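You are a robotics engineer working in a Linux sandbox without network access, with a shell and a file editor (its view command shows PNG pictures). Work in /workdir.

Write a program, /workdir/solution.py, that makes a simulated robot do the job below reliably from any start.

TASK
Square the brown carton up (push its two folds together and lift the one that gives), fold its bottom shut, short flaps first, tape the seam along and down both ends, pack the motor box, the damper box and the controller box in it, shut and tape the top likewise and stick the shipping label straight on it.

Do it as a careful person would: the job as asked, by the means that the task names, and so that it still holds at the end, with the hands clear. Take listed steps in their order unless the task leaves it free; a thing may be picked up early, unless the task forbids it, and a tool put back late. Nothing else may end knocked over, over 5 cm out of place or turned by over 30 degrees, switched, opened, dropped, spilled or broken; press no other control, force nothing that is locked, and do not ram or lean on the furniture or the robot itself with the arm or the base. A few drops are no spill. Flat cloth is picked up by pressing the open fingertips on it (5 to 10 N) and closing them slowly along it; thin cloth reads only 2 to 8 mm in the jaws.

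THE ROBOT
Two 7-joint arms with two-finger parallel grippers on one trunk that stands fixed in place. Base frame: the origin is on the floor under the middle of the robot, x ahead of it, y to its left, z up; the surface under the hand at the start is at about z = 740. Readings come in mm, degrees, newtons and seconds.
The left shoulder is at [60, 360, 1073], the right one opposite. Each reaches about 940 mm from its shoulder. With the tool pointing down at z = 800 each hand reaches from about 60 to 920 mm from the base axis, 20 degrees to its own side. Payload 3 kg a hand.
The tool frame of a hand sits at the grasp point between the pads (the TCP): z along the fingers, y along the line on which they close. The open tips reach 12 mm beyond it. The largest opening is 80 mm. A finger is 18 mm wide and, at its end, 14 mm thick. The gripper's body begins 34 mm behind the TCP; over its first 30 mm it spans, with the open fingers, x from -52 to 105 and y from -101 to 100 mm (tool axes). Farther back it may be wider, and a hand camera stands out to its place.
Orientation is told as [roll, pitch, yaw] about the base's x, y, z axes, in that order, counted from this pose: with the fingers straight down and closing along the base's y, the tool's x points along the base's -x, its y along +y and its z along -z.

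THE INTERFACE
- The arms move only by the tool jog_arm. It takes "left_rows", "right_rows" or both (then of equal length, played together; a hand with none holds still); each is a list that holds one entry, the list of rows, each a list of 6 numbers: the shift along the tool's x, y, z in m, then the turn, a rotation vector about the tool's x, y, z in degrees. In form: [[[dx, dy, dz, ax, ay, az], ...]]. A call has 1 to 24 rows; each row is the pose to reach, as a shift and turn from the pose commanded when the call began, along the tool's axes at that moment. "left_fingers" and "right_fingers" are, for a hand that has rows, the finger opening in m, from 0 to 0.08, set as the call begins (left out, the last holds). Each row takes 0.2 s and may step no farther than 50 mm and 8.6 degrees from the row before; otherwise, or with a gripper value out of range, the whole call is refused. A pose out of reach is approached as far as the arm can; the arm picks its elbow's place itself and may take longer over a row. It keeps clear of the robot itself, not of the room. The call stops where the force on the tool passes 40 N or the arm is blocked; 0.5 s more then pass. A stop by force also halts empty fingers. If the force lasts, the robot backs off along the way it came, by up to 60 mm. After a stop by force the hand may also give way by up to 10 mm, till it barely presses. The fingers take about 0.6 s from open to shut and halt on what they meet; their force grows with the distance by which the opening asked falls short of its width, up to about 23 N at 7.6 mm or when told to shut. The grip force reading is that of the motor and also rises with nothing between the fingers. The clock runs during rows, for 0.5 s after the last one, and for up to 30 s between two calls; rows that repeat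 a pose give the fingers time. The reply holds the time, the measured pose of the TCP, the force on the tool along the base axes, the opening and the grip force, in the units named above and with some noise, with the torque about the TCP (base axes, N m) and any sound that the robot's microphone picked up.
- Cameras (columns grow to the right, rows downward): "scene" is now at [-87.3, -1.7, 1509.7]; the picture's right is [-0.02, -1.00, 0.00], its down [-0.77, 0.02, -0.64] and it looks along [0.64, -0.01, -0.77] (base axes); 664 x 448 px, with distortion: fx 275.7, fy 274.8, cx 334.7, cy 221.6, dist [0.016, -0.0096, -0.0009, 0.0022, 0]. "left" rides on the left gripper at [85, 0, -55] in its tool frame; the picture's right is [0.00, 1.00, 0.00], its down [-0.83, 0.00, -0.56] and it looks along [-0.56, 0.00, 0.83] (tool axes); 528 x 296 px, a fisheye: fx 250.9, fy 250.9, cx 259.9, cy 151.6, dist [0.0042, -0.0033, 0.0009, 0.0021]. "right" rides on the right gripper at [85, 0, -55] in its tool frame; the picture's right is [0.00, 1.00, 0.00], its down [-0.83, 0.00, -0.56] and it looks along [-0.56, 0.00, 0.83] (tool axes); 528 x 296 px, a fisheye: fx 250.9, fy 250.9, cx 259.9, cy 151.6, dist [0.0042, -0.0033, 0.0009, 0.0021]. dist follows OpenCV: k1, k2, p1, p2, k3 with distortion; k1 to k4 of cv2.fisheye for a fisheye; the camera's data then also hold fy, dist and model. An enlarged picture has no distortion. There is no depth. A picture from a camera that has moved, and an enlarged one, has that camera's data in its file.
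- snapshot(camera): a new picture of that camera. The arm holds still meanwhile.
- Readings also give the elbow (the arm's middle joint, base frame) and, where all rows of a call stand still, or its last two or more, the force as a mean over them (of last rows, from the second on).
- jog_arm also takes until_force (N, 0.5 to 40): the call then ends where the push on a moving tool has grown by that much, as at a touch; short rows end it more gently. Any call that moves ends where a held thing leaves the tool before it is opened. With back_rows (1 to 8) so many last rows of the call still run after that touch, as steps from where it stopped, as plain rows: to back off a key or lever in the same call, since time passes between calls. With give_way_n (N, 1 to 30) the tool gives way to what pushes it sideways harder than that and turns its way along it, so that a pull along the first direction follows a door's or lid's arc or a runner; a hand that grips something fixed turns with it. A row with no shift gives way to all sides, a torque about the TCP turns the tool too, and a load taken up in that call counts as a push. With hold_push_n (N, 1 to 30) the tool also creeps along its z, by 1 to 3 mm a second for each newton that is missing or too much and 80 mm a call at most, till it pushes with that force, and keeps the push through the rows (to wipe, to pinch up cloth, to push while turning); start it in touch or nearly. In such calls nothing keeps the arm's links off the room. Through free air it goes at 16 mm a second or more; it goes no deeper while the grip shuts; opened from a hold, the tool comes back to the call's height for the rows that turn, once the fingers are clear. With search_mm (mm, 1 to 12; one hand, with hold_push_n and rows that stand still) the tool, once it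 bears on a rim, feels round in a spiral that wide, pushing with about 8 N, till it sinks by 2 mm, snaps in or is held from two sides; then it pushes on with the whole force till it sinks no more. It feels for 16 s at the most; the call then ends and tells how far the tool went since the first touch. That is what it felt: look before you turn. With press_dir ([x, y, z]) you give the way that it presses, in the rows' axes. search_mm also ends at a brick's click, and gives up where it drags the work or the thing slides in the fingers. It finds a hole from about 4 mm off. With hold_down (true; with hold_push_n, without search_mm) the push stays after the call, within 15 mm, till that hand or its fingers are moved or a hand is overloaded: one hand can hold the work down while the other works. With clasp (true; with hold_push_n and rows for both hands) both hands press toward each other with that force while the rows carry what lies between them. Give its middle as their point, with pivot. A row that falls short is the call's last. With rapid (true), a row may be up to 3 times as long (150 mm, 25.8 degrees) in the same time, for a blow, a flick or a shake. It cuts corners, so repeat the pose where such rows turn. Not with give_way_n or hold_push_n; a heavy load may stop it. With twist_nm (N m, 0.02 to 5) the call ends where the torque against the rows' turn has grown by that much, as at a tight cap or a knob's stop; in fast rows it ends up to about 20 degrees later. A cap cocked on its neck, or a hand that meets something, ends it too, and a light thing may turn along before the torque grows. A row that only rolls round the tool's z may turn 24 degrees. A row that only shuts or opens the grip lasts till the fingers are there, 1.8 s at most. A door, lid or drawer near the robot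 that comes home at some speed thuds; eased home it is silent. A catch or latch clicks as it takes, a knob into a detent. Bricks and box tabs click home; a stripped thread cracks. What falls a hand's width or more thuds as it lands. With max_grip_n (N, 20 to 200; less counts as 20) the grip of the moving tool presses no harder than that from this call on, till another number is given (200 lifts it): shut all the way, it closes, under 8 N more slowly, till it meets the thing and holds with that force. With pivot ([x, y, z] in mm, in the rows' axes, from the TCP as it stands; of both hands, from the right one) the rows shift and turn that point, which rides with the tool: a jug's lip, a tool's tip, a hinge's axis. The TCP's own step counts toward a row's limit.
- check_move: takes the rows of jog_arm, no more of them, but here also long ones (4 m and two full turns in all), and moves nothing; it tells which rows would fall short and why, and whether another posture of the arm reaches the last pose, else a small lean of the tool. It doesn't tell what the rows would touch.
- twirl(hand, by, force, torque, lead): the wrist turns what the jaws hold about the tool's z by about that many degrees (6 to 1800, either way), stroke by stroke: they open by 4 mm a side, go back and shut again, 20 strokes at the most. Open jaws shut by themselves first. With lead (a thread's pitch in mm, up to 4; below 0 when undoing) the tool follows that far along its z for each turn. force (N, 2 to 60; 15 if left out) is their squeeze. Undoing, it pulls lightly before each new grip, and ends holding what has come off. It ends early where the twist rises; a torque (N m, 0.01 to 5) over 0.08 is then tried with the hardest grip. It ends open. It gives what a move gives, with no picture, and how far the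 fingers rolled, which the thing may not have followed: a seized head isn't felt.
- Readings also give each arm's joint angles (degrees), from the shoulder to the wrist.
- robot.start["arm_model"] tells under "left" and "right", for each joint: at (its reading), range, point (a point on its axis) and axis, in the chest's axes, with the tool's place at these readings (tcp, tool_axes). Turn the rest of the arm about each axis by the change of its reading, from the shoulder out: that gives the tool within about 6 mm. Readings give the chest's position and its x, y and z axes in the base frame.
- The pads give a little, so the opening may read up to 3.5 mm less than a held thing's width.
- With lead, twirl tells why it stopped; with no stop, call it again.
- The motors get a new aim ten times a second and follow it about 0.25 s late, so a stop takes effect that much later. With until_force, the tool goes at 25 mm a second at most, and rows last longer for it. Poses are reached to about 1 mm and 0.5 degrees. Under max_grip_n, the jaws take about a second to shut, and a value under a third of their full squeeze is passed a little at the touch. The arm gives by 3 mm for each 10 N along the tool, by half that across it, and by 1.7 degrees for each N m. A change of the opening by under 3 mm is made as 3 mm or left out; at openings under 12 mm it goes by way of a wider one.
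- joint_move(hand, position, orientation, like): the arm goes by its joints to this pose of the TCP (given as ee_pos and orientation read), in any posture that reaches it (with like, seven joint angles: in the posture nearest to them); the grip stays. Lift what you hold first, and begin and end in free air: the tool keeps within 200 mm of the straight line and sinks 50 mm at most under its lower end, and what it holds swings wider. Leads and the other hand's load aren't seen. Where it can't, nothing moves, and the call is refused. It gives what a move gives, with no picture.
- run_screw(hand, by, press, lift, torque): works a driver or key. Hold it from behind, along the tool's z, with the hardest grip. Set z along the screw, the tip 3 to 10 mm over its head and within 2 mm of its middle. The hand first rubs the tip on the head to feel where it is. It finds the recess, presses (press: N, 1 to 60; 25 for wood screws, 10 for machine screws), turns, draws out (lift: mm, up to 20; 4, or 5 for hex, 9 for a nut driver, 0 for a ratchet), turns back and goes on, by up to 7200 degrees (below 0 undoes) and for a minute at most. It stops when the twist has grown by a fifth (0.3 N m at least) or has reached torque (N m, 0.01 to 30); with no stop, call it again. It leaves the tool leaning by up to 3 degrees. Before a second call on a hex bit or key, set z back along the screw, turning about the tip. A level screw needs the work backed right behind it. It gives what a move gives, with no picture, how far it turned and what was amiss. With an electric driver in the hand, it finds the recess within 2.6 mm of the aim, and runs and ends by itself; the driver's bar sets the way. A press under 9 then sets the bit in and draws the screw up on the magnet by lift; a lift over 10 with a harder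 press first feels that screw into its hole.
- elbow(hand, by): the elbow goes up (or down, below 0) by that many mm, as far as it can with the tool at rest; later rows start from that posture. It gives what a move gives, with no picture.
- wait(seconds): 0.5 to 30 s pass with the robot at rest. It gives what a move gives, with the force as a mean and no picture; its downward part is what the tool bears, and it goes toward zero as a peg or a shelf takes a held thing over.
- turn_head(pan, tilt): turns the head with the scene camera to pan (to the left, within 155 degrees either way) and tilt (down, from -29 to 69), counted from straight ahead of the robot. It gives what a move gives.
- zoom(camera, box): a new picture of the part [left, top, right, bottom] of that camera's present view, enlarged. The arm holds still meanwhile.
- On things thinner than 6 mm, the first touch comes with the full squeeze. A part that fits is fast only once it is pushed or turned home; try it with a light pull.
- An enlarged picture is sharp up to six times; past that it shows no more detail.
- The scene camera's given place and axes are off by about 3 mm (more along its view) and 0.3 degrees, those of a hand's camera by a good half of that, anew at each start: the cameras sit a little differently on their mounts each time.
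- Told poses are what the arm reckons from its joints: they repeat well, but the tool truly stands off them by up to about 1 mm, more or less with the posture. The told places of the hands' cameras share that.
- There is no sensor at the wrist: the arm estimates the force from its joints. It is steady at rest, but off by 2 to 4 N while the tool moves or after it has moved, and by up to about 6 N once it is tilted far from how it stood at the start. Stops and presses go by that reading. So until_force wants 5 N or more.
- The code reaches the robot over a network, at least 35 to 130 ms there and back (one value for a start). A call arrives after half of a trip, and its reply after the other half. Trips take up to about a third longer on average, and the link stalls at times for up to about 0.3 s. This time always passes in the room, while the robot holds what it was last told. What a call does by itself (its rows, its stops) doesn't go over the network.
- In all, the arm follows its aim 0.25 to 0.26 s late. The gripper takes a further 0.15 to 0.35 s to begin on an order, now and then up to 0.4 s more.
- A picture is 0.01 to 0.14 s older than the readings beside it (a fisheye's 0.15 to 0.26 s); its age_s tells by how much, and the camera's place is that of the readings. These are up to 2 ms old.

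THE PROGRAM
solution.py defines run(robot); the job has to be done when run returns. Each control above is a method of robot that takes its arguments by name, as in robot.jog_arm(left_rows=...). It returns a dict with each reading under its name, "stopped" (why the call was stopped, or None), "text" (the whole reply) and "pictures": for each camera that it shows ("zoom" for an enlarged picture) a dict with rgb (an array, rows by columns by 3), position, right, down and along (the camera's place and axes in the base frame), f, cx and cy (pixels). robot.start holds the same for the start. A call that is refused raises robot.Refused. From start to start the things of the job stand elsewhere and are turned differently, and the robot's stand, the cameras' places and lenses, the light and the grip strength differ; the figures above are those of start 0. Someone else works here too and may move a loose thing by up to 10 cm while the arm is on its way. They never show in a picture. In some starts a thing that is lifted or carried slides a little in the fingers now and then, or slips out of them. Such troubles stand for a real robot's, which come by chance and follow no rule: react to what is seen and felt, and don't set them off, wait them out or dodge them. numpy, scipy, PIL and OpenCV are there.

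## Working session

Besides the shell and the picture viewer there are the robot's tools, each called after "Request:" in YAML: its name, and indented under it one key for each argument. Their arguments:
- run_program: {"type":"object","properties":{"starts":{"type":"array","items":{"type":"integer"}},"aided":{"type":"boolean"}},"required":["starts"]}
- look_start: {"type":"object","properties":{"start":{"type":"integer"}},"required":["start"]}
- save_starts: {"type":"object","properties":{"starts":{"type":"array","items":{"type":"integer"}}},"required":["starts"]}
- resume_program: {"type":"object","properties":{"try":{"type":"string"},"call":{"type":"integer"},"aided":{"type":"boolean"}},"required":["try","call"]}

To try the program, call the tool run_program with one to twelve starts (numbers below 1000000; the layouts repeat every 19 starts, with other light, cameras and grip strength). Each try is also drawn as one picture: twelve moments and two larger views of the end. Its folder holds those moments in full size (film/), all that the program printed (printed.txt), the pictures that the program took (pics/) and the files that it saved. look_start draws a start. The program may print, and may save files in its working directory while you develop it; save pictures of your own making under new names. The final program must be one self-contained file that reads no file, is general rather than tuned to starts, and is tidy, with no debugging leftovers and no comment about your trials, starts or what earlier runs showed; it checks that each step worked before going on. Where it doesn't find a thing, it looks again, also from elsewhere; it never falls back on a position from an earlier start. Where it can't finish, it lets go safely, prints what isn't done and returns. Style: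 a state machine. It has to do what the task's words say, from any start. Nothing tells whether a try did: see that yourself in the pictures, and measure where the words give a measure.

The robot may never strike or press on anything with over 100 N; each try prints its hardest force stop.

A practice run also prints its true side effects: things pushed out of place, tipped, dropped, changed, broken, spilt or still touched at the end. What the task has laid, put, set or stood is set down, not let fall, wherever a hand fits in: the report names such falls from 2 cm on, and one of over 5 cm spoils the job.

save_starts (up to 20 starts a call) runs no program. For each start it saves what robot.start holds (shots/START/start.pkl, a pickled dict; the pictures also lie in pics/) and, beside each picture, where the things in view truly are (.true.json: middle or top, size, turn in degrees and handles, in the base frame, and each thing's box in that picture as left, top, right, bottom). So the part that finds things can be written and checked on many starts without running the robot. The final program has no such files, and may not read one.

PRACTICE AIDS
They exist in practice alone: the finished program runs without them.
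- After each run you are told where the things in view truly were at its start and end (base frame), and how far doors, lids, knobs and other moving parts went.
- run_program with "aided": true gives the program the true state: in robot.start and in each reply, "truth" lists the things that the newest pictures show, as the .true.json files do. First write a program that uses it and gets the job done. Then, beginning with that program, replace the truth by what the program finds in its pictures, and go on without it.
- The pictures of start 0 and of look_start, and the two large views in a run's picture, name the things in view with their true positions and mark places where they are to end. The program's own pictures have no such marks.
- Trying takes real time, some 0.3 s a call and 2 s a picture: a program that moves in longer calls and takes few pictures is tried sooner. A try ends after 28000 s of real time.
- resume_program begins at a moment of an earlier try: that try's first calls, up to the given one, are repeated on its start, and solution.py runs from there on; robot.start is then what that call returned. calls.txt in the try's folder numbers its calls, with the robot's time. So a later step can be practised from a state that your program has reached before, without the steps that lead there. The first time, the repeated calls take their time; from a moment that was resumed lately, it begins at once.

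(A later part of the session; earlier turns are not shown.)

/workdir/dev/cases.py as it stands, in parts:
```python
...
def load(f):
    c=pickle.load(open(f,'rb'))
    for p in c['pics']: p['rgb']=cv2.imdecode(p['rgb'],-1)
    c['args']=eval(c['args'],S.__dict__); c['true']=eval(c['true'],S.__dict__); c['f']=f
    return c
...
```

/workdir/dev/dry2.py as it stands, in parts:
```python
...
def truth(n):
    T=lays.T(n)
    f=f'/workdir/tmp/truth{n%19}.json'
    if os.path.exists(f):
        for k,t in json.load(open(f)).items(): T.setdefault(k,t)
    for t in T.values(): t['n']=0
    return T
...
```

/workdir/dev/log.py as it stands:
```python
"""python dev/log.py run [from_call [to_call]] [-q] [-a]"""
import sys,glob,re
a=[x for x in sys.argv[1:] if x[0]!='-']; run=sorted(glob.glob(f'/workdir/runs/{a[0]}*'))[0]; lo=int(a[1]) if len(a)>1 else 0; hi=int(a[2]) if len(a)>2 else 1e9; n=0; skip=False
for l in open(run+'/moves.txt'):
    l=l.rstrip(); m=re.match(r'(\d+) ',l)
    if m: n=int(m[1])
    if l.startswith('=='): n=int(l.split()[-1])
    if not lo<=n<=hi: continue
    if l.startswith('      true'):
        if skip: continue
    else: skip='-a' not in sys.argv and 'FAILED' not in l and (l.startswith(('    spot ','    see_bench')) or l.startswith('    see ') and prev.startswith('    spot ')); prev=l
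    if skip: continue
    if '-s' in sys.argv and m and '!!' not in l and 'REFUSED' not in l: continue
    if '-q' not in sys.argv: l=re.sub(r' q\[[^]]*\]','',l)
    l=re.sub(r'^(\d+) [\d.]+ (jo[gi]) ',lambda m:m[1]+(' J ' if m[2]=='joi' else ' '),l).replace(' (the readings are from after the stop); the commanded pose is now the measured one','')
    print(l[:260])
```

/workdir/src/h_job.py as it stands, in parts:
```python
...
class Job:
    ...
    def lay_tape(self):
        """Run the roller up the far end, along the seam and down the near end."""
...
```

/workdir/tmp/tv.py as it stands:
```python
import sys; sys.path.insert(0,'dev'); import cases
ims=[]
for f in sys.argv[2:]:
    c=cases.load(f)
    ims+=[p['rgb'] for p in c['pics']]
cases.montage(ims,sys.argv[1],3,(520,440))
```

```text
truly, parts that move: brown carton back bottom flap turns from 90 (shut) to 0 (open) degrees: 0 at the start, -2.2 to 90.4 on the way, 90 at the end; brown carton back wall turns from 90 (shut) to 0 (open) degrees: 178 at the start, 45 to 178 on the way, 92.5 at the end; brown carton back top flap turns from 90 (shut) to 0 (open) degrees: 0 at the start, -79.9 to 90.4 on the way, 90.4 at the end; brown carton front bottom flap turns from 90 (shut) to 0 (open) degrees: 0 at the start, 0 to 90.4 on the way, 90 at the end; brown carton left bottom flap turns from 90 (shut) to 0 (open) degrees: 0 at the start, 0 to 159.5 on the way, 90.3 at the end; brown carton left wall turns from 90 (shut) to 0 (open) degrees: 2 at the start, 2 to 135 on the way, 87.5 at the end; brown carton front top flap turns from 90 (shut) to 0 (open) degrees: 0 at the start, -80.6 to 90.4 on the way, 90.3 at the end; brown carton left top flap turns from 90 (shut) to 0 (open) degrees: 0 at the start, 0 to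 158.7 on the way, 92.9 at the end
   reach 282 pack:1892 put_in:1911 right hand out of reach, approached as far as the arm can: row 1
pack: the damper box is not in the hand
   reach 323 pack:1892 put_in:1911 right hand out of reach, approached as far as the arm can: row 1
   reach 350 pack:1892 put_in:1911 right hand out of reach, approached as far as the arm can: row 1
All done.
calls 544 real 1153

start 82: the program ran to its end; ended at 965 s after 516 calls; force stops 0; side effects: none; picture: runs/095_start82/film.png
truly, at the start (base frame, mm): motor box middle [605.0, -23.0, 765.0], turned 107.0 degrees; brown carton inside top [718.0, -235.0, 818.0], turned -91.0 degrees; damper box middle [589.0, 74.0, 757.0], turned -15.0 degrees; controller box middle [708.0, -13.0, 755.0], turned 90.0 degrees; shipping label middle [832.0, -17.0, 815.0], turned -96.0 degrees; brown carton back bottom flap middle [673.0, -384.0, 751.0], turned to 0.0 degrees (shut 90.0, open 0.0); brown carton front bottom flap middle [674.0, -235.0, 742.0], turned to 0.0 degrees (shut 90.0, open 0.0); brown carton left bottom flap middle [678.0, -199.0, 748.0], turned to 0.0 degrees (shut 90.0, open 0.0); brown carton back wall middle [762.0, -385.0, 751.0], turned to 178.0 degrees (shut 90.0, open 0.0); brown carton left wall middle [763.0, -200.0, 748.0], turned to 2.0 degrees (shut 90.0, open 0.0); brown carton back top flap middle [850.0, -386.0, 751.0], turned to 0.0 degrees (shut 90.0, open 0.0); brown carton front top flap middle [852.0, -236.0, 742.0], turned to 0.0 degrees (shut 90.0, open 0.0); brown carton left top flap middle [848.0, -201.0, 748.0], turned to 0.0 degrees (shut 90.0, open 0.0); red tape gun middle [719.0, -633.0, 769.0], turned -6.0 degrees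; landing cloth middle [645.0, 239.0, 760.0], its own corners [[671.0, 339.0, 741.0], [706.0, 260.0, 756.0], [676.0, 188.0, 782.0], [528.0, 276.0, 741.0]], 23% lying open
truly, at the end (base frame, mm): brown carton middle [644.0, -355.0, 792.0], turned -170.0 degrees; brown carton inside top [631.0, -279.0, 748.0], turned -170.0 degrees; controller box middle [627.0, -262.0, 808.0], turned -80.0 degrees; shipping label middle [624.0, -253.0, 845.0], turned 100.0 degrees; brown carton right top flap middle [555.0, -291.0, 838.0], turned to 92.4 degrees (shut 90.0, open 0.0); brown carton front top flap middle [638.0, -317.0, 843.0], turned to 90.2 degrees (shut 90.0, open 0.0); brown carton right wall middle [518.0, -299.0, 792.0], turned to 87.5 degrees (shut 90.0, open 0.0); lens filter tin middle [595.0, 575.0, 761.0], turned -90.0 degrees; spare battery middle [595.0, 670.0, 762.0], turned -90.0 degrees; brown carton back top flap middle [618.0, -242.0, 843.0], turned to 90.3 degrees (shut 90.0, open 0.0); spare motor middle [595.0, 480.0, 763.0], turned -90.0 degrees; brown carton right bottom flap middle [555.0, -291.0, 745.0], turned to 89.7 degrees (shut 90.0, open 0.0)
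truly, parts that move: brown carton back bottom flap turns from 90 (shut) to 0 (open) degrees: 0 at the start, -2 to 90.3 on the way, 90 at the end; brown carton front bottom flap turns from 90 (shut) to 0 (open) degrees: 0 at the start, 0 to 90.4 on the way, 90 at the end; brown carton left bottom flap turns from 90 (shut) to 0 (open) degrees: 0 at the start, 0 to 163.1 on the way, 92.3 at the end; brown carton back wall turns from 90 (shut) to 0 (open) degrees: 178 at the start, 45 to 178 on the way, 92.5 at the end; brown carton left wall turns from 90 (shut) to 0 (open) degrees: 2 at the start, 2 to 135 on the way, 87.5 at the end; brown carton back top flap turns from 90 (shut) to 0 (open) degrees: 0 at the start, -80.1 to 90.4 on the way, 90.3 at the end; brown carton front top flap turns from 90 (shut) to 0 (open) degrees: 0 at the start, -80.4 to 90.4 on the way, 90.2 at the end; brown carton left top flap turns from 90 (shut) to 0 (open) degrees: 0 at the start, 0 to 157.1 on the way, 92.2 at the end
   reach 259 pack:1892 put_in:1911 right hand out of reach, approached as far as the arm can: row 1
   reach 285 pack:1892 put_in:1911 right hand out of reach, approached as far as the arm can: row 1
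   reach 322 pack:1892 put_in:1911 right hand out of reach, approached as far as the arm can: row 1
All done.
calls 516 real 1079

start 83: the program ran to its end; ended at 1118 s after 547 calls; force stops 0; side effects: none; picture: runs/095_start83/film.png
truly, at the start (base frame, mm): brown carton middle [513.0, -38.0, 742.0], turned -83.0 degrees; motor box middle [548.0, 139.0, 765.0], turned 103.0 degrees; brown carton inside top [468.0, -43.0, 818.0], turned -83.0 degrees; damper box middle [426.0, 315.0, 757.0], turned -177.0 degrees; controller box middle [436.0, 162.0, 755.0], turned -165.0 degrees; shipping label middle [637.0, 178.0, 815.0], turned -85.0 degrees; brown carton back wall middle [530.0, -187.0, 751.0], turned to 178.0 degrees (shut 90.0, open 0.0); brown carton back top flap middle [618.0, -177.0, 751.0], turned to 0.0 degrees (shut 90.0, open 0.0); brown carton back bottom flap middle [441.0, -197.0, 751.0], turned to 0.0 degrees (shut 90.0, open 0.0); brown carton left wall middle [509.0, -3.0, 748.0], turned to 2.0 degrees (shut 90.0, open 0.0); brown carton front top flap middle [601.0, -28.0, 742.0], turned to 0.0 degrees (shut 90.0, open 0.0); brown carton front bottom flap middle [424.0, -48.0, 742.0], turned to 0.0 degrees (shut 90.0, open 0.0); brown carton left top flap middle [593.0, 7.0, 748.0], turned to 0.0 degrees (shut 90.0, open 0.0); brown carton left bottom flap middle [424.0, -13.0, 748.0], turned to 0.0 degrees (shut 90.0, open 0.0); red tape gun middle [599.0, -371.0, 769.0], turned 4.0 degrees; label feeder middle [663.0, 181.0, 777.0], turned -85.0 degrees
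truly, at the end (base frame, mm): brown carton middle [547.0, -143.0, 792.0], turned -145.0 degrees; motor box middle [478.0, -49.0, 768.0], turned -145.0 degrees; brown carton inside top [504.0, -80.0, 748.0], turned -145.0 degrees; shipping label middle [480.0, -56.0, 845.0], turned 124.0 degrees; spare motor middle [445.0, 680.0, 763.0], turned -90.0 degrees; lens filter tin middle [445.0, 775.0, 761.0], turned -90.0 degrees; landing cloth middle [495.0, 439.0, 760.0], its own corners [[521.0, 539.0, 741.0], [556.0, 460.0, 756.0], [526.0, 388.0, 782.0], [378.0, 476.0, 741.0]], 23% lying open; wind meter middle [550.0, 728.0, 760.0], turned -90.0 degrees; red tape gun middle [600.0, -372.0, 769.0], turned 3.0 degrees
truly, parts that move: brown carton back wall turns from 90 (shut) to 0 (open) degrees: 178 at the start, 45 to 178 on the way, 92.5 at the end; brown carton back top flap turns from 90 (shut) to 0 (open) degrees: 0 at the start, -80.5 to 90.4 on the way, 90.3 at the end; brown carton back bottom flap turns from 90 (shut) to 0 (open) degrees: 0 at the start, -2.3 to 90.4 on the way, 90 at the end; brown carton left wall turns from 90 (shut) to 0 (open) degrees: 2 at the start, 2 to 135 on the way, 87.5 at the end; brown carton front top flap turns from 90 (shut) to 0 (open) degrees: 0 at the start, -81.3 to 90.4 on the way, 90.3 at the end; brown carton front bottom flap turns from 90 (shut) to 0 (open) degrees: 0 at the start, 0 to 90.4 on the way, 90 at the end; brown carton left top flap turns from 90 (shut) to 0 (open) degrees: 0 at the start, 0 to 159.9 on the way, 93.8 at the end; brown carton left bottom flap turns from 90 (shut) to 0 (open) degrees: 0 at the start, 0 to 161 on the way, 91.3 at the end
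   reach 286 pack:1892 put_in:1911 right hand out of reach, approached as far as the arm can: row 1
   reach 326 pack:1892 put_in:1911 right hand out of reach, approached as far as the arm can: row 1
   reach 351 pack:1892 put_in:1911 right hand out of reach, approached as far as the arm can: row 1
All done.
calls 547 real 1186

start 84: the program ran to its end; ended at 356 s after 178 calls; force stops 0; side effects: none; picture: runs/095_start84/film.png
truly, at the start (base frame, mm): brown carton middle [710.0, -211.0, 742.0], turned -106.0 degrees; motor box middle [546.0, -1.0, 765.0], turned 170.0 degrees; brown carton inside top [667.0, -199.0, 818.0], turned -106.0 degrees; damper box middle [595.0, 153.0, 757.0], turned 38.0 degrees; controller box middle [706.0, 139.0, 755.0], turned -164.0 degrees; shipping label middle [835.0, 80.0, 815.0], turned -121.0 degrees; landing cloth middle [645.0, 289.0, 760.0], its own corners [[671.0, 389.0, 741.0], [706.0, 310.0, 756.0], [676.0, 238.0, 782.0], [528.0, 326.0, 741.0]], 23% lying open; brown carton back bottom flap middle [584.0, -331.0, 751.0], turned to 0.0 degrees (shut 90.0, open 0.0); brown carton front bottom flap middle [625.0, -187.0, 742.0], turned to 0.0 degrees (shut 90.0, open 0.0); label feeder middle [857.0, 67.0, 777.0], turned -121.0 degrees; brown carton back wall middle [669.0, -355.0, 751.0], turned to 178.0 degrees (shut 90.0, open 0.0); brown carton left bottom flap middle [638.0, -154.0, 748.0], turned to 0.0 degrees (shut 90.0, open 0.0); brown carton left wall middle [720.0, -177.0, 748.0], turned to 2.0 degrees (shut 90.0, open 0.0); brown carton back top flap middle [755.0, -380.0, 751.0], turned to 0.0 degrees (shut 90.0, open 0.0)
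truly, at the end (base frame, mm): brown carton middle [637.0, -354.0, 866.0], turned 10.0 degrees; motor box middle [567.0, 46.0, 765.0], turned 135.0 degrees; brown carton inside top [624.0, -279.0, 911.0], turned 10.0 degrees; damper box middle [595.0, 153.0, 757.0], turned 38.0 degrees; controller box middle [706.0, 139.0, 755.0], turned -164.0 degrees; shipping label middle [835.0, 80.0, 815.0], turned -121.0 degrees; red tape gun middle [702.0, -695.0, 786.0], turned -2.0 degrees; spinner cap middle [825.0, -855.0, 751.0], turned -90.0 degrees; knurled shaft nut middle [825.0, -935.0, 747.0], turned -90.0 degrees; spare tape roll middle [995.0, -655.0, 764.0], turned -90.0 degrees; brown carton front top flap middle [637.0, -354.0, 778.0], turned to 0.6 degrees (shut 90.0, open 0.0); brown carton front bottom flap middle [632.0, -324.0, 940.0], turned to 52.8 degrees (shut 90.0, open 0.0); motor bell middle [825.0, -1025.0, 758.0], turned -90.0 degrees; long propeller middle [955.0, -925.0, 746.0], turned -90.0 degrees; lens filter tin middle [595.0, 625.0, 761.0], turned -90.0 degrees; spare motor middle [595.0, 530.0, 763.0], turned -90.0 degrees
truly, parts that move: brown carton back bottom flap turns from 90 (shut) to 0 (open) degrees: 0 at the start, -2.1 to 90.3 on the way, 53.1 at the end; brown carton front bottom flap turns from 90 (shut) to 0 (open) degrees: 0 at the start, 0 to 89.7 on the way, 52.8 at the end; brown carton back wall turns from 90 (shut) to 0 (open) degrees: 178 at the start, 45 to 178 on the way, 92.6 at the end; brown carton left bottom flap turns from 90 (shut) to 0 (open) degrees: 0 at the start, 0 to 159.9 on the way, 93.7 at the end; brown carton left wall turns from 90 (shut) to 0 (open) degrees: 2 at the start, 2 to 135 on the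 way, 87.4 at the end; brown carton back top flap turns from 90 (shut) to 0 (open) degrees: 0 at the start, -0.2 to 4 on the way, 1.5 at the end; brown carton right bottom flap turns from 90 (shut) to 0 (open) degrees: -0 at the start, -0 to 156.4 on the way, 91.8 at the end; brown carton front top flap turns from 90 (shut) to 0 (open) degrees: 0 at the start, -2.5 to 2.2 on the way, 0.6 at the end
tape: stopped in row 9 (right hand): the held thing left the tool; the commanded pose is now the measured one
return_gun: the tape gun is not to be seen
return_gun: the tape gun is not to be seen
return_gun: the tape gun is not to be seen
too much trouble 178
calls 178 real 443

start 85: the program ran to its end; ended at 269 s after 117 calls; force stops 0; side effects: ship controller is still touched; picture: runs/095_start85/film.png
truly, at the start (base frame, mm): brown carton middle [638.0, -94.0, 742.0], turned -77.0 degrees; motor box middle [510.0, 64.0, 765.0], turned 148.0 degrees; brown carton inside top [594.0, -104.0, 818.0], turned -77.0 degrees; damper box middle [456.0, 223.0, 757.0], turned -165.0 degrees; controller box middle [604.0, 165.0, 755.0], turned 85.0 degrees; shipping label middle [713.0, 153.0, 815.0], turned -97.0 degrees; label feeder middle [738.0, 150.0, 777.0], turned -97.0 degrees; brown carton back bottom flap middle [585.0, -260.0, 751.0], turned to 0.0 degrees (shut 90.0, open 0.0); brown carton back wall middle [671.0, -240.0, 751.0], turned to 178.0 degrees (shut 90.0, open 0.0); red tape gun middle [596.0, -459.0, 769.0], turned 31.0 degrees; brown carton back top flap middle [758.0, -220.0, 751.0], turned to 0.0 degrees (shut 90.0, open 0.0); landing cloth middle [545.0, 389.0, 760.0], its own corners [[571.0, 489.0, 741.0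], [606.0, 409.0, 756.0], [576.0, 338.0, 782.0], [428.0, 425.0, 741.0]], 23% lying open; brown carton front bottom flap middle [551.0, -114.0, 742.0], turned to 0.0 degrees (shut 90.0, open 0.0); brown carton left bottom flap middle [547.0, -79.0, 748.0], turned to 0.0 degrees (shut 90.0, open 0.0); brown carton left wall middle [630.0, -60.0, 748.0], turned to 2.0 degrees (shut 90.0, open 0.0); brown carton front top flap middle [724.0, -74.0, 742.0], turned to 0.0 degrees (shut 90.0, open 0.0)
truly, at the end (base frame, mm): brown carton middle [638.0, -94.0, 742.0], turned -77.0 degrees; motor box middle [803.0, -471.0, 765.0], turned 179.0 degrees; brown carton inside top [594.0, -104.0, 818.0], turned -77.0 degrees; damper box middle [503.0, -382.0, 757.0], turned -135.0 degrees; controller box middle [550.0, 126.0, 825.0], turned 165.0 degrees; shipping label middle [713.0, 153.0, 815.0], turned -97.0 degrees; label feeder middle [738.0, 150.0, 777.0], turned -97.0 degrees; brown carton left wall middle [630.0, -60.0, 748.0], turned to 2.0 degrees (shut 90.0, open 0.0); brown carton left bottom flap middle [547.0, -79.0, 748.0], turned to 0.0 degrees (shut 90.0, open 0.0); brown carton left top flap middle [713.0, -41.0, 748.0], turned to 0.0 degrees (shut 90.0, open 0.0); brown carton front bottom flap middle [551.0, -114.0, 742.0], turned to 0.0 degrees (shut 90.0, open 0.0); brown carton front top flap middle [724.0, -74.0, 742.0], turned to 0.0 degrees (shut 90.0, open 0.0); landing cloth middle [545.0, 389.0, 760.0], its own corners [[571.0, 489.0, 741.0], [606.0, 409.0, 756.0], [576.0, 338.0, 782.0], [428.0, 425.0, 741.0]], 23% lying open; outgoing parcel middle [945.0, 195.0, 775.0], turned -86.0 degrees; brown carton back wall middle [671.0, -240.0, 751.0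], turned to 178.0 degrees (shut 90.0, open 0.0); spare motor middle [495.0, 630.0, 763.0], turned -90.0 degrees
truly, parts that move: brown carton back bottom flap turns from 90 (shut) to 0 (open) degrees: 0 at the start, 0 to 0 on the way, 0 at the end; brown carton back wall turns from 90 (shut) to 0 (open) degrees: 178 at the start, 178 to 178 on the way, 178 at the end; brown carton back top flap turns from 90 (shut) to 0 (open) degrees: 0 at the start, 0 to 0 on the way, 0 at the end; brown carton front bottom flap turns from 90 (shut) to 0 (open) degrees: 0 at the start, 0 to 0 on the way, 0 at the end; brown carton left bottom flap turns from 90 (shut) to 0 (open) degrees: 0 at the start, 0 to 0 on the way, 0 at the end; brown carton left wall turns from 90 (shut) to 0 (open) degrees: 2 at the start, 2 to 2 on the way, 2 at the end; brown carton front top flap turns from 90 (shut) to 0 (open) degrees: 0 at the start, 0 to 0 on the way, 0 at the end; brown carton left top flap turns from 90 (shut) to 0 (open) degrees: 0 at the start, 0 to 0 on the way, 0 at the end
   reach 60 clear_table:1584 carry:1541 right hand out of reach, approached as far as the arm can: row 15 (row 15: the arm is stretched; short by 1.0 mm and 3.0 degrees)
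clear_table: a pose was out of reach
   reach 79 clear_table:1584 carry:1541 right hand out of reach, approached as far as the arm can: row 15 (row 15: the arm is stretched; short by 1.0 mm and 3.0 degrees)
clear_table: a pose was out of reach
   reach 98 clear_table:1584 carry:1541 right hand out of reach, approached as far as the arm can: row 16 (row 16: the arm is stretched; short by 4.0 mm and 9.0 degrees)
clear_table: a pose was out of reach
   reach 117 clear_table:1584 carry:1541 right hand out of reach, approached as far as the arm can: row 15 (row 15: the arm is stretched; short by 1.0 mm and 3.0 degrees)
clear_table: a pose was out of reach
too much trouble 117
calls 117 real 434

start 86: the program ran to its end; ended at 1158 s after 598 calls; force stops 0; side effects: none; picture: runs/095_start86/film.png
truly, at the start (base frame, mm): brown carton middle [612.0, -234.0, 742.0], turned -74.0 degrees; motor box middle [476.0, -3.0, 765.0], turned -20.0 degrees; brown carton inside top [569.0, -246.0, 818.0], turned -74.0 degrees; damper box middle [389.0, 149.0, 757.0], turned -12.0 degrees; controller box middle [486.0, 114.0, 755.0], turned 130.0 degrees; shipping label middle [615.0, 37.0, 815.0], turned -87.0 degrees; label feeder middle [641.0, 38.0, 777.0], turned -87.0 degrees; brown carton front bottom flap middle [526.0, -258.0, 742.0], turned to 0.0 degrees (shut 90.0, open 0.0); brown carton left bottom flap middle [520.0, -223.0, 748.0], turned to 0.0 degrees (shut 90.0, open 0.0); brown carton back bottom flap middle [567.0, -403.0, 751.0], turned to 0.0 degrees (shut 90.0, open 0.0); brown carton left wall middle [602.0, -200.0, 748.0], turned to 2.0 degrees (shut 90.0, open 0.0); brown carton back wall middle [652.0, -378.0, 751.0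], turned to 178.0 degrees (shut 90.0, open 0.0); landing cloth middle [495.0, 289.0, 760.0], its own corners [[521.0, 389.0, 741.0], [556.0, 310.0, 756.0], [526.0, 238.0, 782.0], [378.0, 326.0, 741.0]], 23% lying open; brown carton left top flap middle [684.0, -177.0, 748.0], turned to 0.0 degrees (shut 90.0, open 0.0); brown carton front top flap middle [697.0, -210.0, 742.0], turned to 0.0 degrees (shut 90.0, open 0.0); brown carton back top flap middle [738.0, -354.0, 751.0], turned to 0.0 degrees (shut 90.0, open 0.0)
truly, at the end (base frame, mm): brown carton middle [599.0, -348.0, 792.0], turned -155.0 degrees; brown carton inside top [566.0, -279.0, 748.0], turned -155.0 degrees; shipping label middle [539.0, -253.0, 845.0], turned 116.0 degrees; brown carton back top flap middle [543.0, -247.0, 843.0], turned to 90.3 degrees (shut 90.0, open 0.0); brown carton front top flap middle [582.0, -314.0, 843.0], turned to 90.3 degrees (shut 90.0, open 0.0); brown carton right top flap middle [496.0, -310.0, 838.0], turned to 92.5 degrees (shut 90.0, open 0.0); brown carton left top flap middle [630.0, -250.0, 837.0], turned to 93.0 degrees (shut 90.0, open 0.0); brown carton back wall middle [527.0, -212.0, 792.0], turned to 92.5 degrees (shut 90.0, open 0.0); brown carton right wall middle [462.0, -328.0, 792.0], turned to 87.5 degrees (shut 90.0, open 0.0); brown carton left wall middle [664.0, -232.0, 792.0], turned to 87.5 degrees (shut 90.0, open 0.0); brown carton right bottom flap middle [496.0, -310.0, 746.0], turned to 91.0 degrees (shut 90.0, open 0.0); brown carton back bottom flap middle [544.0, -247.0, 742.0], turned to 90.0 degrees (shut 90.0, open 0.0); brown carton front bottom flap middle [582.0, -314.0, 742.0], turned to 90.0 degrees (shut 90.0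, open 0.0); label feeder middle [641.0, 38.0, 777.0], turned -87.0 degrees; brown carton left bottom flap middle [630.0, -250.0, 745.0], turned to 89.7 degrees (shut 90.0, open 0.0); red tape gun middle [553.0, -645.0, 769.0], turned 0.0 degrees
truly, parts that move: brown carton front bottom flap turns from 90 (shut) to 0 (open) degrees: 0 at the start, 0 to 90.4 on the way, 90 at the end; brown carton left bottom flap turns from 90 (shut) to 0 (open) degrees: 0 at the start, 0 to 156 on the way, 89.7 at the end; brown carton back bottom flap turns from 90 (shut) to 0 (open) degrees: 0 at the start, -2.1 to 90.4 on the way, 90 at the end; brown carton left wall turns from 90 (shut) to 0 (open) degrees: 2 at the start, 2 to 135 on the way, 87.5 at the end; brown carton back wall turns from 90 (shut) to 0 (open) degrees: 178 at the start, 45 to 178 on the way, 92.5 at the end; brown carton left top flap turns from 90 (shut) to 0 (open) degrees: 0 at the start, -0.1 to 158.5 on the way, 93 at the end; brown carton front top flap turns from 90 (shut) to 0 (open) degrees: 0 at the start, -81.1 to 90.4 on the way, 90.3 at the end; brown carton back top flap turns from 90 (shut) to 0 (open) degrees: 0 at the start, -79.9 to 90.4 on the way, 90.3 at the end
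tape: stopped in row 5 (right hand): the held thing left the tool; the commanded pose is now the measured one
   reach 327 pack:1892 put_in:1911 right hand out of reach, approached as far as the arm can: row 1
   reach 352 pack:1892 put_in:1911 right hand out of reach, approached as far as the arm can: row 1
pack: stopped in row 8 (right hand): the held thing left the tool; the commanded pose is now the measured one
pack: the controller box has moved
   reach 407 pack:1892 put_in:1911 right hand out of reach, approached as far as the arm can: row 1
too much trouble 598
calls 598 real 1268

start 88: the program ran to its end; ended at 985 s after 500 calls; force stops 0; side effects: none; picture: runs/095_start88/film.png
truly, at the start (base frame, mm): motor box middle [392.0, -155.0, 765.0], turned -166.0 degrees; brown carton inside top [570.0, -177.0, 818.0], turned -140.0 degrees; damper box middle [426.0, 98.0, 757.0], turned -112.0 degrees; controller box middle [551.0, 109.0, 755.0], turned 107.0 degrees; shipping label middle [667.0, 78.0, 815.0], turned -56.0 degrees; brown carton back top flap middle [539.0, -376.0, 751.0], turned to 0.0 degrees (shut 90.0, open 0.0); brown carton back wall middle [483.0, -307.0, 751.0], turned to 178.0 degrees (shut 90.0, open 0.0); landing cloth middle [495.0, 289.0, 760.0], its own corners [[521.0, 389.0, 741.0], [556.0, 310.0, 756.0], [526.0, 238.0, 782.0], [378.0, 326.0, 741.0]], 23% lying open; red tape gun middle [587.0, -584.0, 769.0], turned -13.0 degrees; brown carton front top flap middle [655.0, -280.0, 742.0], turned to 0.0 degrees (shut 90.0, open 0.0); brown carton back bottom flap middle [426.0, -239.0, 751.0], turned to 0.0 degrees (shut 90.0, open 0.0); label feeder middle [688.0, 92.0, 777.0], turned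 -56.0 degrees; brown carton left top flap middle [679.0, -255.0, 748.0], turned to 0.0 degrees (shut 90.0, open 0.0); brown carton left wall middle [625.0, -190.0, 748.0], turned to 2.0 degrees (shut 90.0, open 0.0); brown carton front bottom flap middle [542.0, -143.0, 742.0], turned to 0.0 degrees (shut 90.0, open 0.0); brown carton left bottom flap middle [571.0, -124.0, 748.0], turned to 0.0 degrees (shut 90.0, open 0.0)
truly, at the end (base frame, mm): brown carton middle [601.0, -287.0, 792.0], turned -150.0 degrees; brown carton inside top [563.0, -221.0, 748.0], turned -150.0 degrees; shipping label middle [543.0, -196.0, 845.0], turned 120.0 degrees; lens filter tin middle [445.0, 625.0, 761.0], turned -90.0 degrees; spare motor middle [445.0, 530.0, 763.0], turned -90.0 degrees; brown carton right top flap middle [496.0, -258.0, 838.0], turned to 92.3 degrees (shut 90.0, open 0.0); spare battery middle [445.0, 720.0, 762.0], turned -90.0 degrees; wind meter middle [550.0, 578.0, 760.0], turned -90.0 degrees; brown carton right wall middle [463.0, -278.0, 792.0], turned to 87.5 degrees (shut 90.0, open 0.0); spare battery middle [550.0, 673.0, 762.0], turned -90.0 degrees; brown carton front top flap middle [582.0, -254.0, 843.0], turned to 90.3 degrees (shut 90.0, open 0.0); red tape gun middle [587.0, -589.0, 769.0], turned -15.0 degrees; brown carton back top flap middle [538.0, -190.0, 843.0], turned to 90.3 degrees (shut 90.0, open 0.0)
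truly, parts that move: brown carton back top flap turns from 90 (shut) to 0 (open) degrees: 0 at the start, -78.9 to 90.4 on the way, 90.3 at the end; brown carton back wall turns from 90 (shut) to 0 (open) degrees: 178 at the start, 45 to 178 on the way, 92.5 at the end; brown carton front top flap turns from 90 (shut) to 0 (open) degrees: 0 at the start, -80.6 to 90.4 on the way, 90.3 at the end; brown carton back bottom flap turns from 90 (shut) to 0 (open) degrees: 0 at the start, -2.1 to 90.4 on the way, 90 at the end; brown carton left top flap turns from 90 (shut) to 0 (open) degrees: 0 at the start, 0 to 158.7 on the way, 92.5 at the end; brown carton left wall turns from 90 (shut) to 0 (open) degrees: 2 at the start, 2 to 135 on the way, 87.5 at the end; brown carton front bottom flap turns from 90 (shut) to 0 (open) degrees: 0 at the start, 0 to 90.4 on the way, 90 at the end; brown carton left bottom flap turns from 90 (shut) to 0 (open) degrees: 0 at the start, 0 to 160.2 on the way, 90.5 at the end
   reach 256 pack:1892 put_in:1911 right hand out of reach, approached as far as the arm can: row 1
   reach 282 pack:1892 put_in:1911 right hand out of reach, approached as far as the arm can: row 1
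   reach 307 pack:1892 put_in:1911 right hand out of reach, approached as far as the arm can: row 1
All done.
calls 500 real 1117

start 89: the program ran to its end; ended at 1013 s after 521 calls; force stops 0; side effects: none; picture: runs/095_start89/film.png
truly, at the start (base frame, mm): motor box middle [486.0, -31.0, 765.0], turned 13.0 degrees; brown carton inside top [682.0, -204.0, 818.0], turned -137.0 degrees; damper box middle [485.0, 60.0, 757.0], turned -35.0 degrees; controller box middle [604.0, 16.0, 755.0], turned -109.0 degrees; shipping label middle [740.0, 5.0, 815.0], turned -90.0 degrees; brown carton back wall middle [602.0, -339.0, 751.0], turned to 178.0 degrees (shut 90.0, open 0.0); brown carton back top flap middle [662.0, -404.0, 751.0], turned to 0.0 degrees (shut 90.0, open 0.0); brown carton right bottom flap middle [519.0, -300.0, 744.0], turned to -0.0 degrees (shut 90.0, open 0.0); brown carton back bottom flap middle [542.0, -273.0, 751.0], turned to 0.0 degrees (shut 90.0, open 0.0); landing cloth middle [595.0, 239.0, 760.0], its own corners [[621.0, 339.0, 741.0], [656.0, 260.0, 756.0], [626.0, 188.0, 782.0], [478.0, 276.0, 741.0]], 23% lying open; red tape gun middle [649.0, -628.0, 769.0], turned 5.0 degrees; brown carton front top flap middle [773.0, -303.0, 742.0], turned to 0.0 degrees (shut 90.0, open 0.0); label feeder middle [766.0, 5.0, 777.0], turned -90.0 degrees; brown carton front bottom flap middle [652.0, -172.0, 742.0], turned to 0.0 degrees (shut 90.0, open 0.0); brown carton left wall middle [738.0, -214.0, 748.0], turned to 2.0 degrees (shut 90.0, open 0.0); brown carton left top flap middle [796.0, -276.0, 748.0], turned to 0.0 degrees (shut 90.0, open 0.0)
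truly, at the end (base frame, mm): brown carton middle [615.0, -330.0, 792.0], turned -155.0 degrees; motor box middle [564.0, -223.0, 768.0], turned 25.0 degrees; brown carton inside top [583.0, -260.0, 748.0], turned -155.0 degrees; controller box middle [571.0, -238.0, 808.0], turned -65.0 degrees; shipping label middle [564.0, -231.0, 845.0], turned 116.0 degrees; brown carton right top flap middle [513.0, -291.0, 838.0], turned to 92.1 degrees (shut 90.0, open 0.0); brown carton right wall middle [479.0, -308.0, 792.0], turned to 87.5 degrees (shut 90.0, open 0.0); brown carton front top flap middle [599.0, -295.0, 843.0], turned to 90.2 degrees (shut 90.0, open 0.0); lens filter tin middle [545.0, 575.0, 761.0], turned -90.0 degrees; spare battery middle [545.0, 670.0, 762.0], turned -90.0 degrees; brown carton back top flap middle [561.0, -228.0, 843.0], turned to 90.3 degrees (shut 90.0, open 0.0); spare motor middle [545.0, 480.0, 763.0], turned -90.0 degrees; brown carton right bottom flap middle [513.0, -291.0, 745.0], turned to 89.7 degrees (shut 90.0, open 0.0); spare battery middle [650.0, 623.0, 762.0], turned -90.0 degrees; brown carton left top flap middle [648.0, -232.0, 837.0], turned to 93.3 degrees (shut 90.0, open 0.0); wind meter middle [650.0, 528.0, 760.0], turned -90.0 degrees
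truly, parts that move: brown carton back wall turns from 90 (shut) to 0 (open) degrees: 178 at the start, 45 to 178 on the way, 92.5 at the end; brown carton back top flap turns from 90 (shut) to 0 (open) degrees: 0 at the start, -79.5 to 90.4 on the way, 90.3 at the end; brown carton right bottom flap turns from 90 (shut) to 0 (open) degrees: -0 at the start, -0 to 157.4 on the way, 89.7 at the end; brown carton back bottom flap turns from 90 (shut) to 0 (open) degrees: 0 at the start, -2.1 to 90.4 on the way, 90 at the end; brown carton front top flap turns from 90 (shut) to 0 (open) degrees: 0 at the start, -80.4 to 90.4 on the way, 90.2 at the end; brown carton front bottom flap turns from 90 (shut) to 0 (open) degrees: 0 at the start, 0 to 90.4 on the way, 90 at the end; brown carton left wall turns from 90 (shut) to 0 (open) degrees: 2 at the start, 2 to 135 on the way, 87.5 at the end; brown carton left top flap turns from 90 (shut) to 0 (open) degrees: 0 at the start, 0 to 159.2 on the way, 93.3 at the end
   reach 274 pack:1892 put_in:1911 right hand out of reach, approached as far as the arm can: row 1
   reach 300 pack:1892 put_in:1911 right hand out of reach, approached as far as the arm can: row 1
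   reach 326 pack:1892 put_in:1911 right hand out of reach, approached as far as the arm can: row 1
All done.
calls 521 real 1112

start 90: the program ran to its end; ended at 966 s after 506 calls; force stops 0; side effects: none; picture: runs/095_start90/film.png
truly, at the start (base frame, mm): brown carton middle [591.0, -304.0, 742.0], turned -75.0 degrees; motor box middle [571.0, -37.0, 765.0], turned -41.0 degrees; brown carton inside top [548.0, -315.0, 818.0], turned -75.0 degrees; damper box middle [616.0, 75.0, 757.0], turned -177.0 degrees; controller box middle [723.0, -76.0, 755.0], turned 121.0 degrees; shipping label middle [796.0, 60.0, 815.0], turned -65.0 degrees; landing cloth middle [645.0, 239.0, 760.0], its own corners [[671.0, 339.0, 741.0], [706.0, 260.0, 756.0], [676.0, 188.0, 782.0], [528.0, 276.0, 741.0]], 23% lying open; brown carton front bottom flap middle [505.0, -326.0, 742.0], turned to 0.0 degrees (shut 90.0, open 0.0); brown carton back bottom flap middle [543.0, -471.0, 751.0], turned to 0.0 degrees (shut 90.0, open 0.0); brown carton left bottom flap middle [500.0, -291.0, 748.0], turned to 0.0 degrees (shut 90.0, open 0.0); brown carton back wall middle [629.0, -449.0, 751.0], turned to 178.0 degrees (shut 90.0, open 0.0); brown carton left wall middle [582.0, -270.0, 748.0], turned to 2.0 degrees (shut 90.0, open 0.0); label feeder middle [820.0, 71.0, 777.0], turned -65.0 degrees; brown carton front top flap middle [677.0, -281.0, 742.0], turned to 0.0 degrees (shut 90.0, open 0.0); brown carton back top flap middle [715.0, -426.0, 751.0], turned to 0.0 degrees (shut 90.0, open 0.0); brown carton left top flap middle [664.0, -248.0, 748.0], turned to 0.0 degrees (shut 90.0, open 0.0)
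truly, at the end (base frame, mm): brown carton middle [644.0, -356.0, 792.0], turned -171.0 degrees; brown carton inside top [632.0, -280.0, 748.0], turned -171.0 degrees; shipping label middle [619.0, -245.0, 845.0], turned 99.0 degrees; brown carton right top flap middle [556.0, -291.0, 837.0], turned to 92.9 degrees (shut 90.0, open 0.0); brown carton front top flap middle [638.0, -318.0, 843.0], turned to 90.2 degrees (shut 90.0, open 0.0); brown carton right wall middle [519.0, -298.0, 792.0], turned to 87.5 degrees (shut 90.0, open 0.0); lens filter tin middle [595.0, 575.0, 761.0], turned -90.0 degrees; spare battery middle [595.0, 670.0, 762.0], turned -90.0 degrees; brown carton back top flap middle [620.0, -243.0, 843.0], turned to 90.3 degrees (shut 90.0, open 0.0); spare motor middle [595.0, 480.0, 763.0], turned -90.0 degrees; brown carton right bottom flap middle [556.0, -291.0, 745.0], turned to 89.7 degrees (shut 90.0, open 0.0)
truly, parts that move: brown carton front bottom flap turns from 90 (shut) to 0 (open) degrees: 0 at the start, 0 to 90.4 on the way, 90 at the end; brown carton back bottom flap turns from 90 (shut) to 0 (open) degrees: 0 at the start, -2.1 to 90.4 on the way, 90 at the end; brown carton left bottom flap turns from 90 (shut) to 0 (open) degrees: 0 at the start, 0 to 159.8 on the way, 90.3 at the end; brown carton back wall turns from 90 (shut) to 0 (open) degrees: 178 at the start, 45 to 178 on the way, 92.5 at the end; brown carton left wall turns from 90 (shut) to 0 (open) degrees: 2 at the start, 2 to 135 on the way, 87.5 at the end; brown carton front top flap turns from 90 (shut) to 0 (open) degrees: 0 at the start, -80.8 to 90.4 on the way, 90.2 at the end; brown carton back top flap turns from 90 (shut) to 0 (open) degrees: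 0 at the start, -79.5 to 90.4 on the way, 90.3 at the end; brown carton left top flap turns from 90 (shut) to 0 (open) degrees: 0 at the start, 0 to 158.1 on the way, 92.5 at the end
   reach 262 pack:1892 put_in:1911 right hand out of reach, approached as far as the arm can: row 1
   reach 288 pack:1892 put_in:1911 right hand out of reach, approached as far as the arm can: row 1
   reach 313 pack:1892 put_in:1911 right hand out of reach, approached as far as the arm can: row 1
All done.
calls 506 real 1103

start 94: the program ran to its end; ended at 474 s after 177 calls; force stops 0; side effects: none; picture: runs/095_start94/film.png
truly, at the start (base frame, mm): brown carton middle [523.0, -67.0, 742.0], turned -86.0 degrees; motor box middle [333.0, 97.0, 765.0], turned 139.0 degrees; brown carton inside top [479.0, -71.0, 818.0], turned -86.0 degrees; damper box middle [363.0, 200.0, 757.0], turned 145.0 degrees; controller box middle [476.0, 135.0, 755.0], turned -130.0 degrees; shipping label middle [619.0, 131.0, 815.0], turned -54.0 degrees; carton leaflet middle [792.0, -168.0, 873.0], turned -92.0 degrees; brown carton back top flap middle [623.0, -210.0, 751.0], turned to 0.0 degrees (shut 90.0, open 0.0); brown carton back wall middle [534.0, -217.0, 751.0], turned to 178.0 degrees (shut 90.0, open 0.0); brown carton front top flap middle [612.0, -61.0, 742.0], turned to 0.0 degrees (shut 90.0, open 0.0); brown carton back bottom flap middle [446.0, -223.0, 751.0], turned to 0.0 degrees (shut 90.0, open 0.0); brown carton left top flap middle [605.0, -26.0, 748.0], turned to 0.0 degrees (shut 90.0, open 0.0); brown carton left wall middle [520.0, -32.0, 748.0], turned to 2.0 degrees (shut 90.0, open 0.0); label feeder middle [640.0, 147.0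, 777.0], turned -54.0 degrees; red tape gun middle [510.0, -469.0, 769.0], turned 25.0 degrees; brown carton front bottom flap middle [435.0, -74.0, 742.0], turned to 0.0 degrees (shut 90.0, open 0.0)
truly, at the end (base frame, mm): brown carton middle [461.0, -176.0, 866.0], turned -35.0 degrees; motor box middle [463.0, 261.0, 765.0], turned 134.0 degrees; brown carton inside top [505.0, -113.0, 911.0], turned -35.0 degrees; damper box middle [567.0, -547.0, 757.0], turned 180.0 degrees; controller box middle [597.0, -308.0, 755.0], turned -135.0 degrees; shipping label middle [619.0, 131.0, 815.0], turned -54.0 degrees; brown carton front bottom flap middle [461.0, -176.0, 955.0], turned to 0.1 degrees (shut 90.0, open 0.0); brown carton back bottom flap middle [555.0, -55.0, 955.0], turned to 0.2 degrees (shut 90.0, open 0.0); brown carton left bottom flap middle [416.0, -51.0, 951.0], turned to 0.0 degrees (shut 90.0, open 0.0); brown carton right bottom flap middle [599.0, -180.0, 951.0], turned to 0.0 degrees (shut 90.0, open 0.0); brown carton left wall middle [416.0, -51.0, 866.0], turned to 87.0 degrees (shut 90.0, open 0.0); brown carton back wall middle [555.0, -55.0, 866.0], turned to 93.0 degrees (shut 90.0, open 0.0); brown carton right wall middle [599.0, -179.0, 866.0], turned to 87.0 degrees (shut 90.0, open 0.0); brown carton front top flap middle [461.0, -175.0, 778.0], turned to 2.0 degrees (shut 90.0, open 0.0); brown carton left top flap middle [416.0, -51.0, 782.0], turned to 0.0 degrees (shut 90.0, open 0.0); brown carton back top flap middle [555.0, -55.0, 778.0], turned to 0.1 degrees (shut 90.0, open 0.0)
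truly, parts that move: brown carton back top flap turns from 90 (shut) to 0 (open) degrees: 0 at the start, 0 to 0.1 on the way, 0.1 at the end; brown carton back wall turns from 90 (shut) to 0 (open) degrees: 178 at the start, 45 to 178 on the way, 93 at the end; brown carton front top flap turns from 90 (shut) to 0 (open) degrees: 0 at the start, 0 to 2 on the way, 2 at the end; brown carton back bottom flap turns from 90 (shut) to 0 (open) degrees: 0 at the start, -2.2 to 0.2 on the way, 0.2 at the end; brown carton left top flap turns from 90 (shut) to 0 (open) degrees: 0 at the start, 0 to 0 on the way, 0 at the end; brown carton left wall turns from 90 (shut) to 0 (open) degrees: 2 at the start, 2 to 135 on the way, 87 at the end; brown carton front bottom flap turns from 90 (shut) to 0 (open) degrees: 0 at the start, 0 to 0.1 on the way, 0.1 at the end; brown carton left bottom flap turns from 90 (shut) to 0 (open) degrees: 0 at the start, 0 to 0 on the way, 0 at the end
clear_table: a box is hemmed in
clear_table: a box is hemmed in
clear_table: a box is hemmed in
clear_table: a box is hemmed in
too much trouble 177
calls 177 real 689
```

```bash
cd /workdir && grep -B7 -A8 "left the tool" runs/095_start84/moves.txt | sed 's/ q\[[^]]*\]//g' | cut -c1-150; python -c "
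import json; T=json.load(open('runs/095_start84/truth.json')); print(T['red tape gun'])"; python tmp/tv.py tmp/m.png $(ls runs/095_start84/case_*see_tap.pkl | tail -1) $(ls runs/095_start84/case_*spot_tap.pkl | tail -1); grep -c "lay_tape.*snap" runs/095*/moves.txt | tr '\n' ' '; grep -h "lay_tape.*snap" runs/095*/moves.txt | awk '{print $5}' | sort | uniq -c
```

```text
132 271.8 jog tape:1748 use_gun:1773 | l [561,-292,936] F[0,-2,12] w78
133 273.7 jog tape:1748 take_gun:1796 | r [707,-635,814] F[-1,0,2] w46
134 276.1 jog tape:1748 take_gun:1797 | r [706,-634,769] F[0,0,2] w46
135 277.6 jog tape:1748 take_gun:1798 | r [706,-634,769] F[-1,-1,1] w28
136 280.0 jog tape:1748 take_gun:1799 | r [726,-632,769] F[-2,1,1] w28
137 281.6 jog tape:1748 take_gun:1800 | r [727,-633,769] F[-1,-1,0] w22
      held red tape [-28, 16, 9] yaw 4.0 tilt 0 c [754.0, -614.0, 769.0] z [740.0, 798.0] h [62, 2, -21]
139 284.4 jog tape:1748 use_gun:1776 | r [632,-632,906] F[-1,0,0] w0 !! heard: thud / stopped in row 9 (right hand): the held thing left the tool; the
140 286.4 jog let_go:2088 withdraw:1369 | r [632,-632,906] F[-1,0,0] w20
141 288.0 jog let_go:2088 rise:1359 | r [632,-633,1075] F[-1,1,1] w20
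142 289.8 joi let_go:2088 let_go:1379 | r [430,-500,1120] F[1,1,1] w20
143 291.4 jog let_go:2088 withdraw:1369 | l [561,-293,942] F[0,-1,5] w79
144 293.1 jog let_go:2088 rise:1359 | l [561,-291,1086] F[0,-1,1] w78
145 296.5 joi let_go:2088 let_go:1379 | l [389,600,1120] F[2,-1,1] w78
== survey 145
    spot_carton  C(627.3 -277.8 7.8 bottom up 87.5 46.5 52.0 86 86 False) 0.3s
{'name': 'red tape gun', 'centre': [702.0, -695.0, 786.0], 'size': [307.0, 125.0, 58.0], 'yaw': -2.0, 'tilt': 90, 'foot_top_z': [706.0, 865.0], 'handles': [[611.0, -693.0, 758.0]], 'n': 178}
runs/095_start77/moves.txt:3 runs/095_start79/moves.txt:3 runs/095_start80/moves.txt:3 runs/095_start82/moves.txt:3 runs/095_start83/moves.txt:3 runs/095_start84/moves.txt:0 runs/095_start85/moves.txt:0 runs/095_start86/moves.txt:3 runs/095_start88/moves.txt:3 runs/095_start89/moves.txt:3 runs/095_start90/moves.txt:3 runs/095_start94/moves.txt:0       9 lay_tape:1841
     18 lay_tape:1842
```

View /workdir/tmp/m.png

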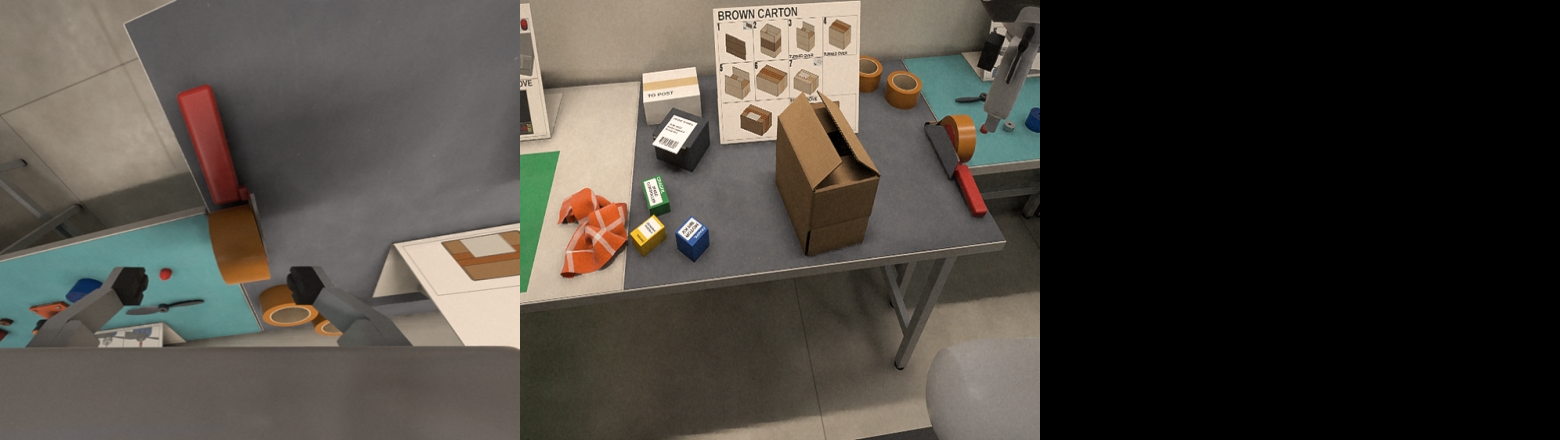

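```bash
cd /workdir && grep -B4 -A4 "^60 " runs/095_start85/moves.txt | cut -c1-140; echo; python dev/log.py 095_start94 -q | grep "^==\|see .* box\|true B\|nudge" | grep -v "jog\|J " | cut -c1-70 | head -44 | paste - - | column -t -s$'\t'; grep "clear_table" runs/095_start94/states.txt | tail -1 | grep -o "'things.*'gun_home" | sed 's/np.float64//g; s/\([0-9]\)\.[0-9]*/\1/g; s/length=[^B]*base=0)//g' | cut -c1-800; for r in 79 80; do grep -A9 "see damper" runs/095_start$r/moves.txt | grep "damper\|true\|take_box:....* |" | sed 's/ q\[[^]]*\]//g' | cut -c1-110 | tail -12 | head -7; done
```

```text
56 138.1 jog clear_table:1584 take_box:1482 | r [601,87,803] F[-2,4,1] w74 q[64,50,-35,100,101,52,58]
57 140.4 jog clear_table:1584 reach_for:1473 | r [601,87,763] F[-1,2,3] w74 q[62,55,-32,97,104,52,55]
58 142.0 jog clear_table:1584 take_box:1484 | r [601,87,763] F[-2,2,3] w50 q[62,55,-32,97,104,52,55]
      held controll [17, 0, 28] yaw 88.0 tilt 0 c [602.0, 119.0, 755.0] z [740.0, 770.0]
60 145.9 jog clear_table:1584 carry:1541 | r [582,116,833] F[2,1,-3] w50 q[40,82,-29,26,60,109,44] !! right hand out of reach, approached as
61 149.9 jog let_go:2088 put_back:1363 | r [600,87,763] F[0,3,3] w50 q[64,56,-35,97,106,53,55]
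      held controll [17, 0, 29] yaw 88.0 tilt 0 c [601.0, 119.0, 755.0] z [740.0, 770.0]
63 151.7 jog let_go:2088 withdraw:1369 | r [600,88,762] F[0,3,2] w70 q[64,56,-35,97,106,53,55]
64 153.7 jog let_go:2088 rise:1359 | r [600,88,1015] F[0,3,2] w70 q[76,30,-48,105,81,55,76]

'things': {'tape gun': Gun(x=510, y=-466, yaw=23), 'shipping label': Label(x=617, y=130, yaw=215, up=75), 'motor box': Block(x=462, y=260, yaw=-45, , 'damper box': Block(x=567, y=-549, yaw=90, , 'controller box': Block(x=597, y=-309, yaw=45, }, 'squaring_site': Carton(x=427, y=0, yaw=-75, stance='lying', shear=2, left=0, right=0, near=0, far=0, sealed=False), 'folding_site': Carton(x=512, y=-120, yaw=-35, stance='bottom up', shear=90, left=0, right=0, near=0, far=0, sealed=False), 'taping_site': Carton(x=512, y=-120, yaw=35, stance='bottom up', shear=90, left=0, right=0, near=0, far=0, sealed=False), 'gun_home
      true B(489.0 -54.0 -15.0 70 45 35 0)
277 546.3 jog clear_table:1584 take_box:1482 | r [466,-48,808] F[1,-2,-1] w67
279 550.5 jog clear_table:1584 take_box:1484 | r [466,-47,768] F[1,0,0] w43
      held damper b [9, 0, 25] yaw 75.0 tilt 0 c [489.0, -53.0, 757.0] z [740.0, 775.0]
      held damper b [10, 0, 25] yaw 90.0 tilt 0 c [523.0, -10.0, 777.0] z [759.0, 795.0]
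      held damper b [10, 0, 24] yaw 90.0 tilt 0 c [523.0, -10.0, 758.0] z [740.0, 775.0]
    see damper box B(523.5 -10.1 -180.2 70 45 35 0) 0.5s
    see damper box B(461.3 249.2 11.8 70 45 35 0) 0.4s
      true B(463.0 248.0 11.0 70 45 35 0)
301 581.3 jog pack:1892 take_box:1482 | r [486,254,811] F[-1,1,-1] w67
303 585.5 jog pack:1892 take_box:1484 | r [485,254,771] F[0,-2,0] w0
      held damper b [-56, 94, -3] yaw -76.0 tilt 0 c [451.0, 151.0, 757.0] z [740.0, 775.0]
    see damper box B(453.5 149.5 -166.2 70 45 35 0) 0.6s
      true B(451.0 151.0 -166.0 70 45 35 0)bash: column: command not found
```

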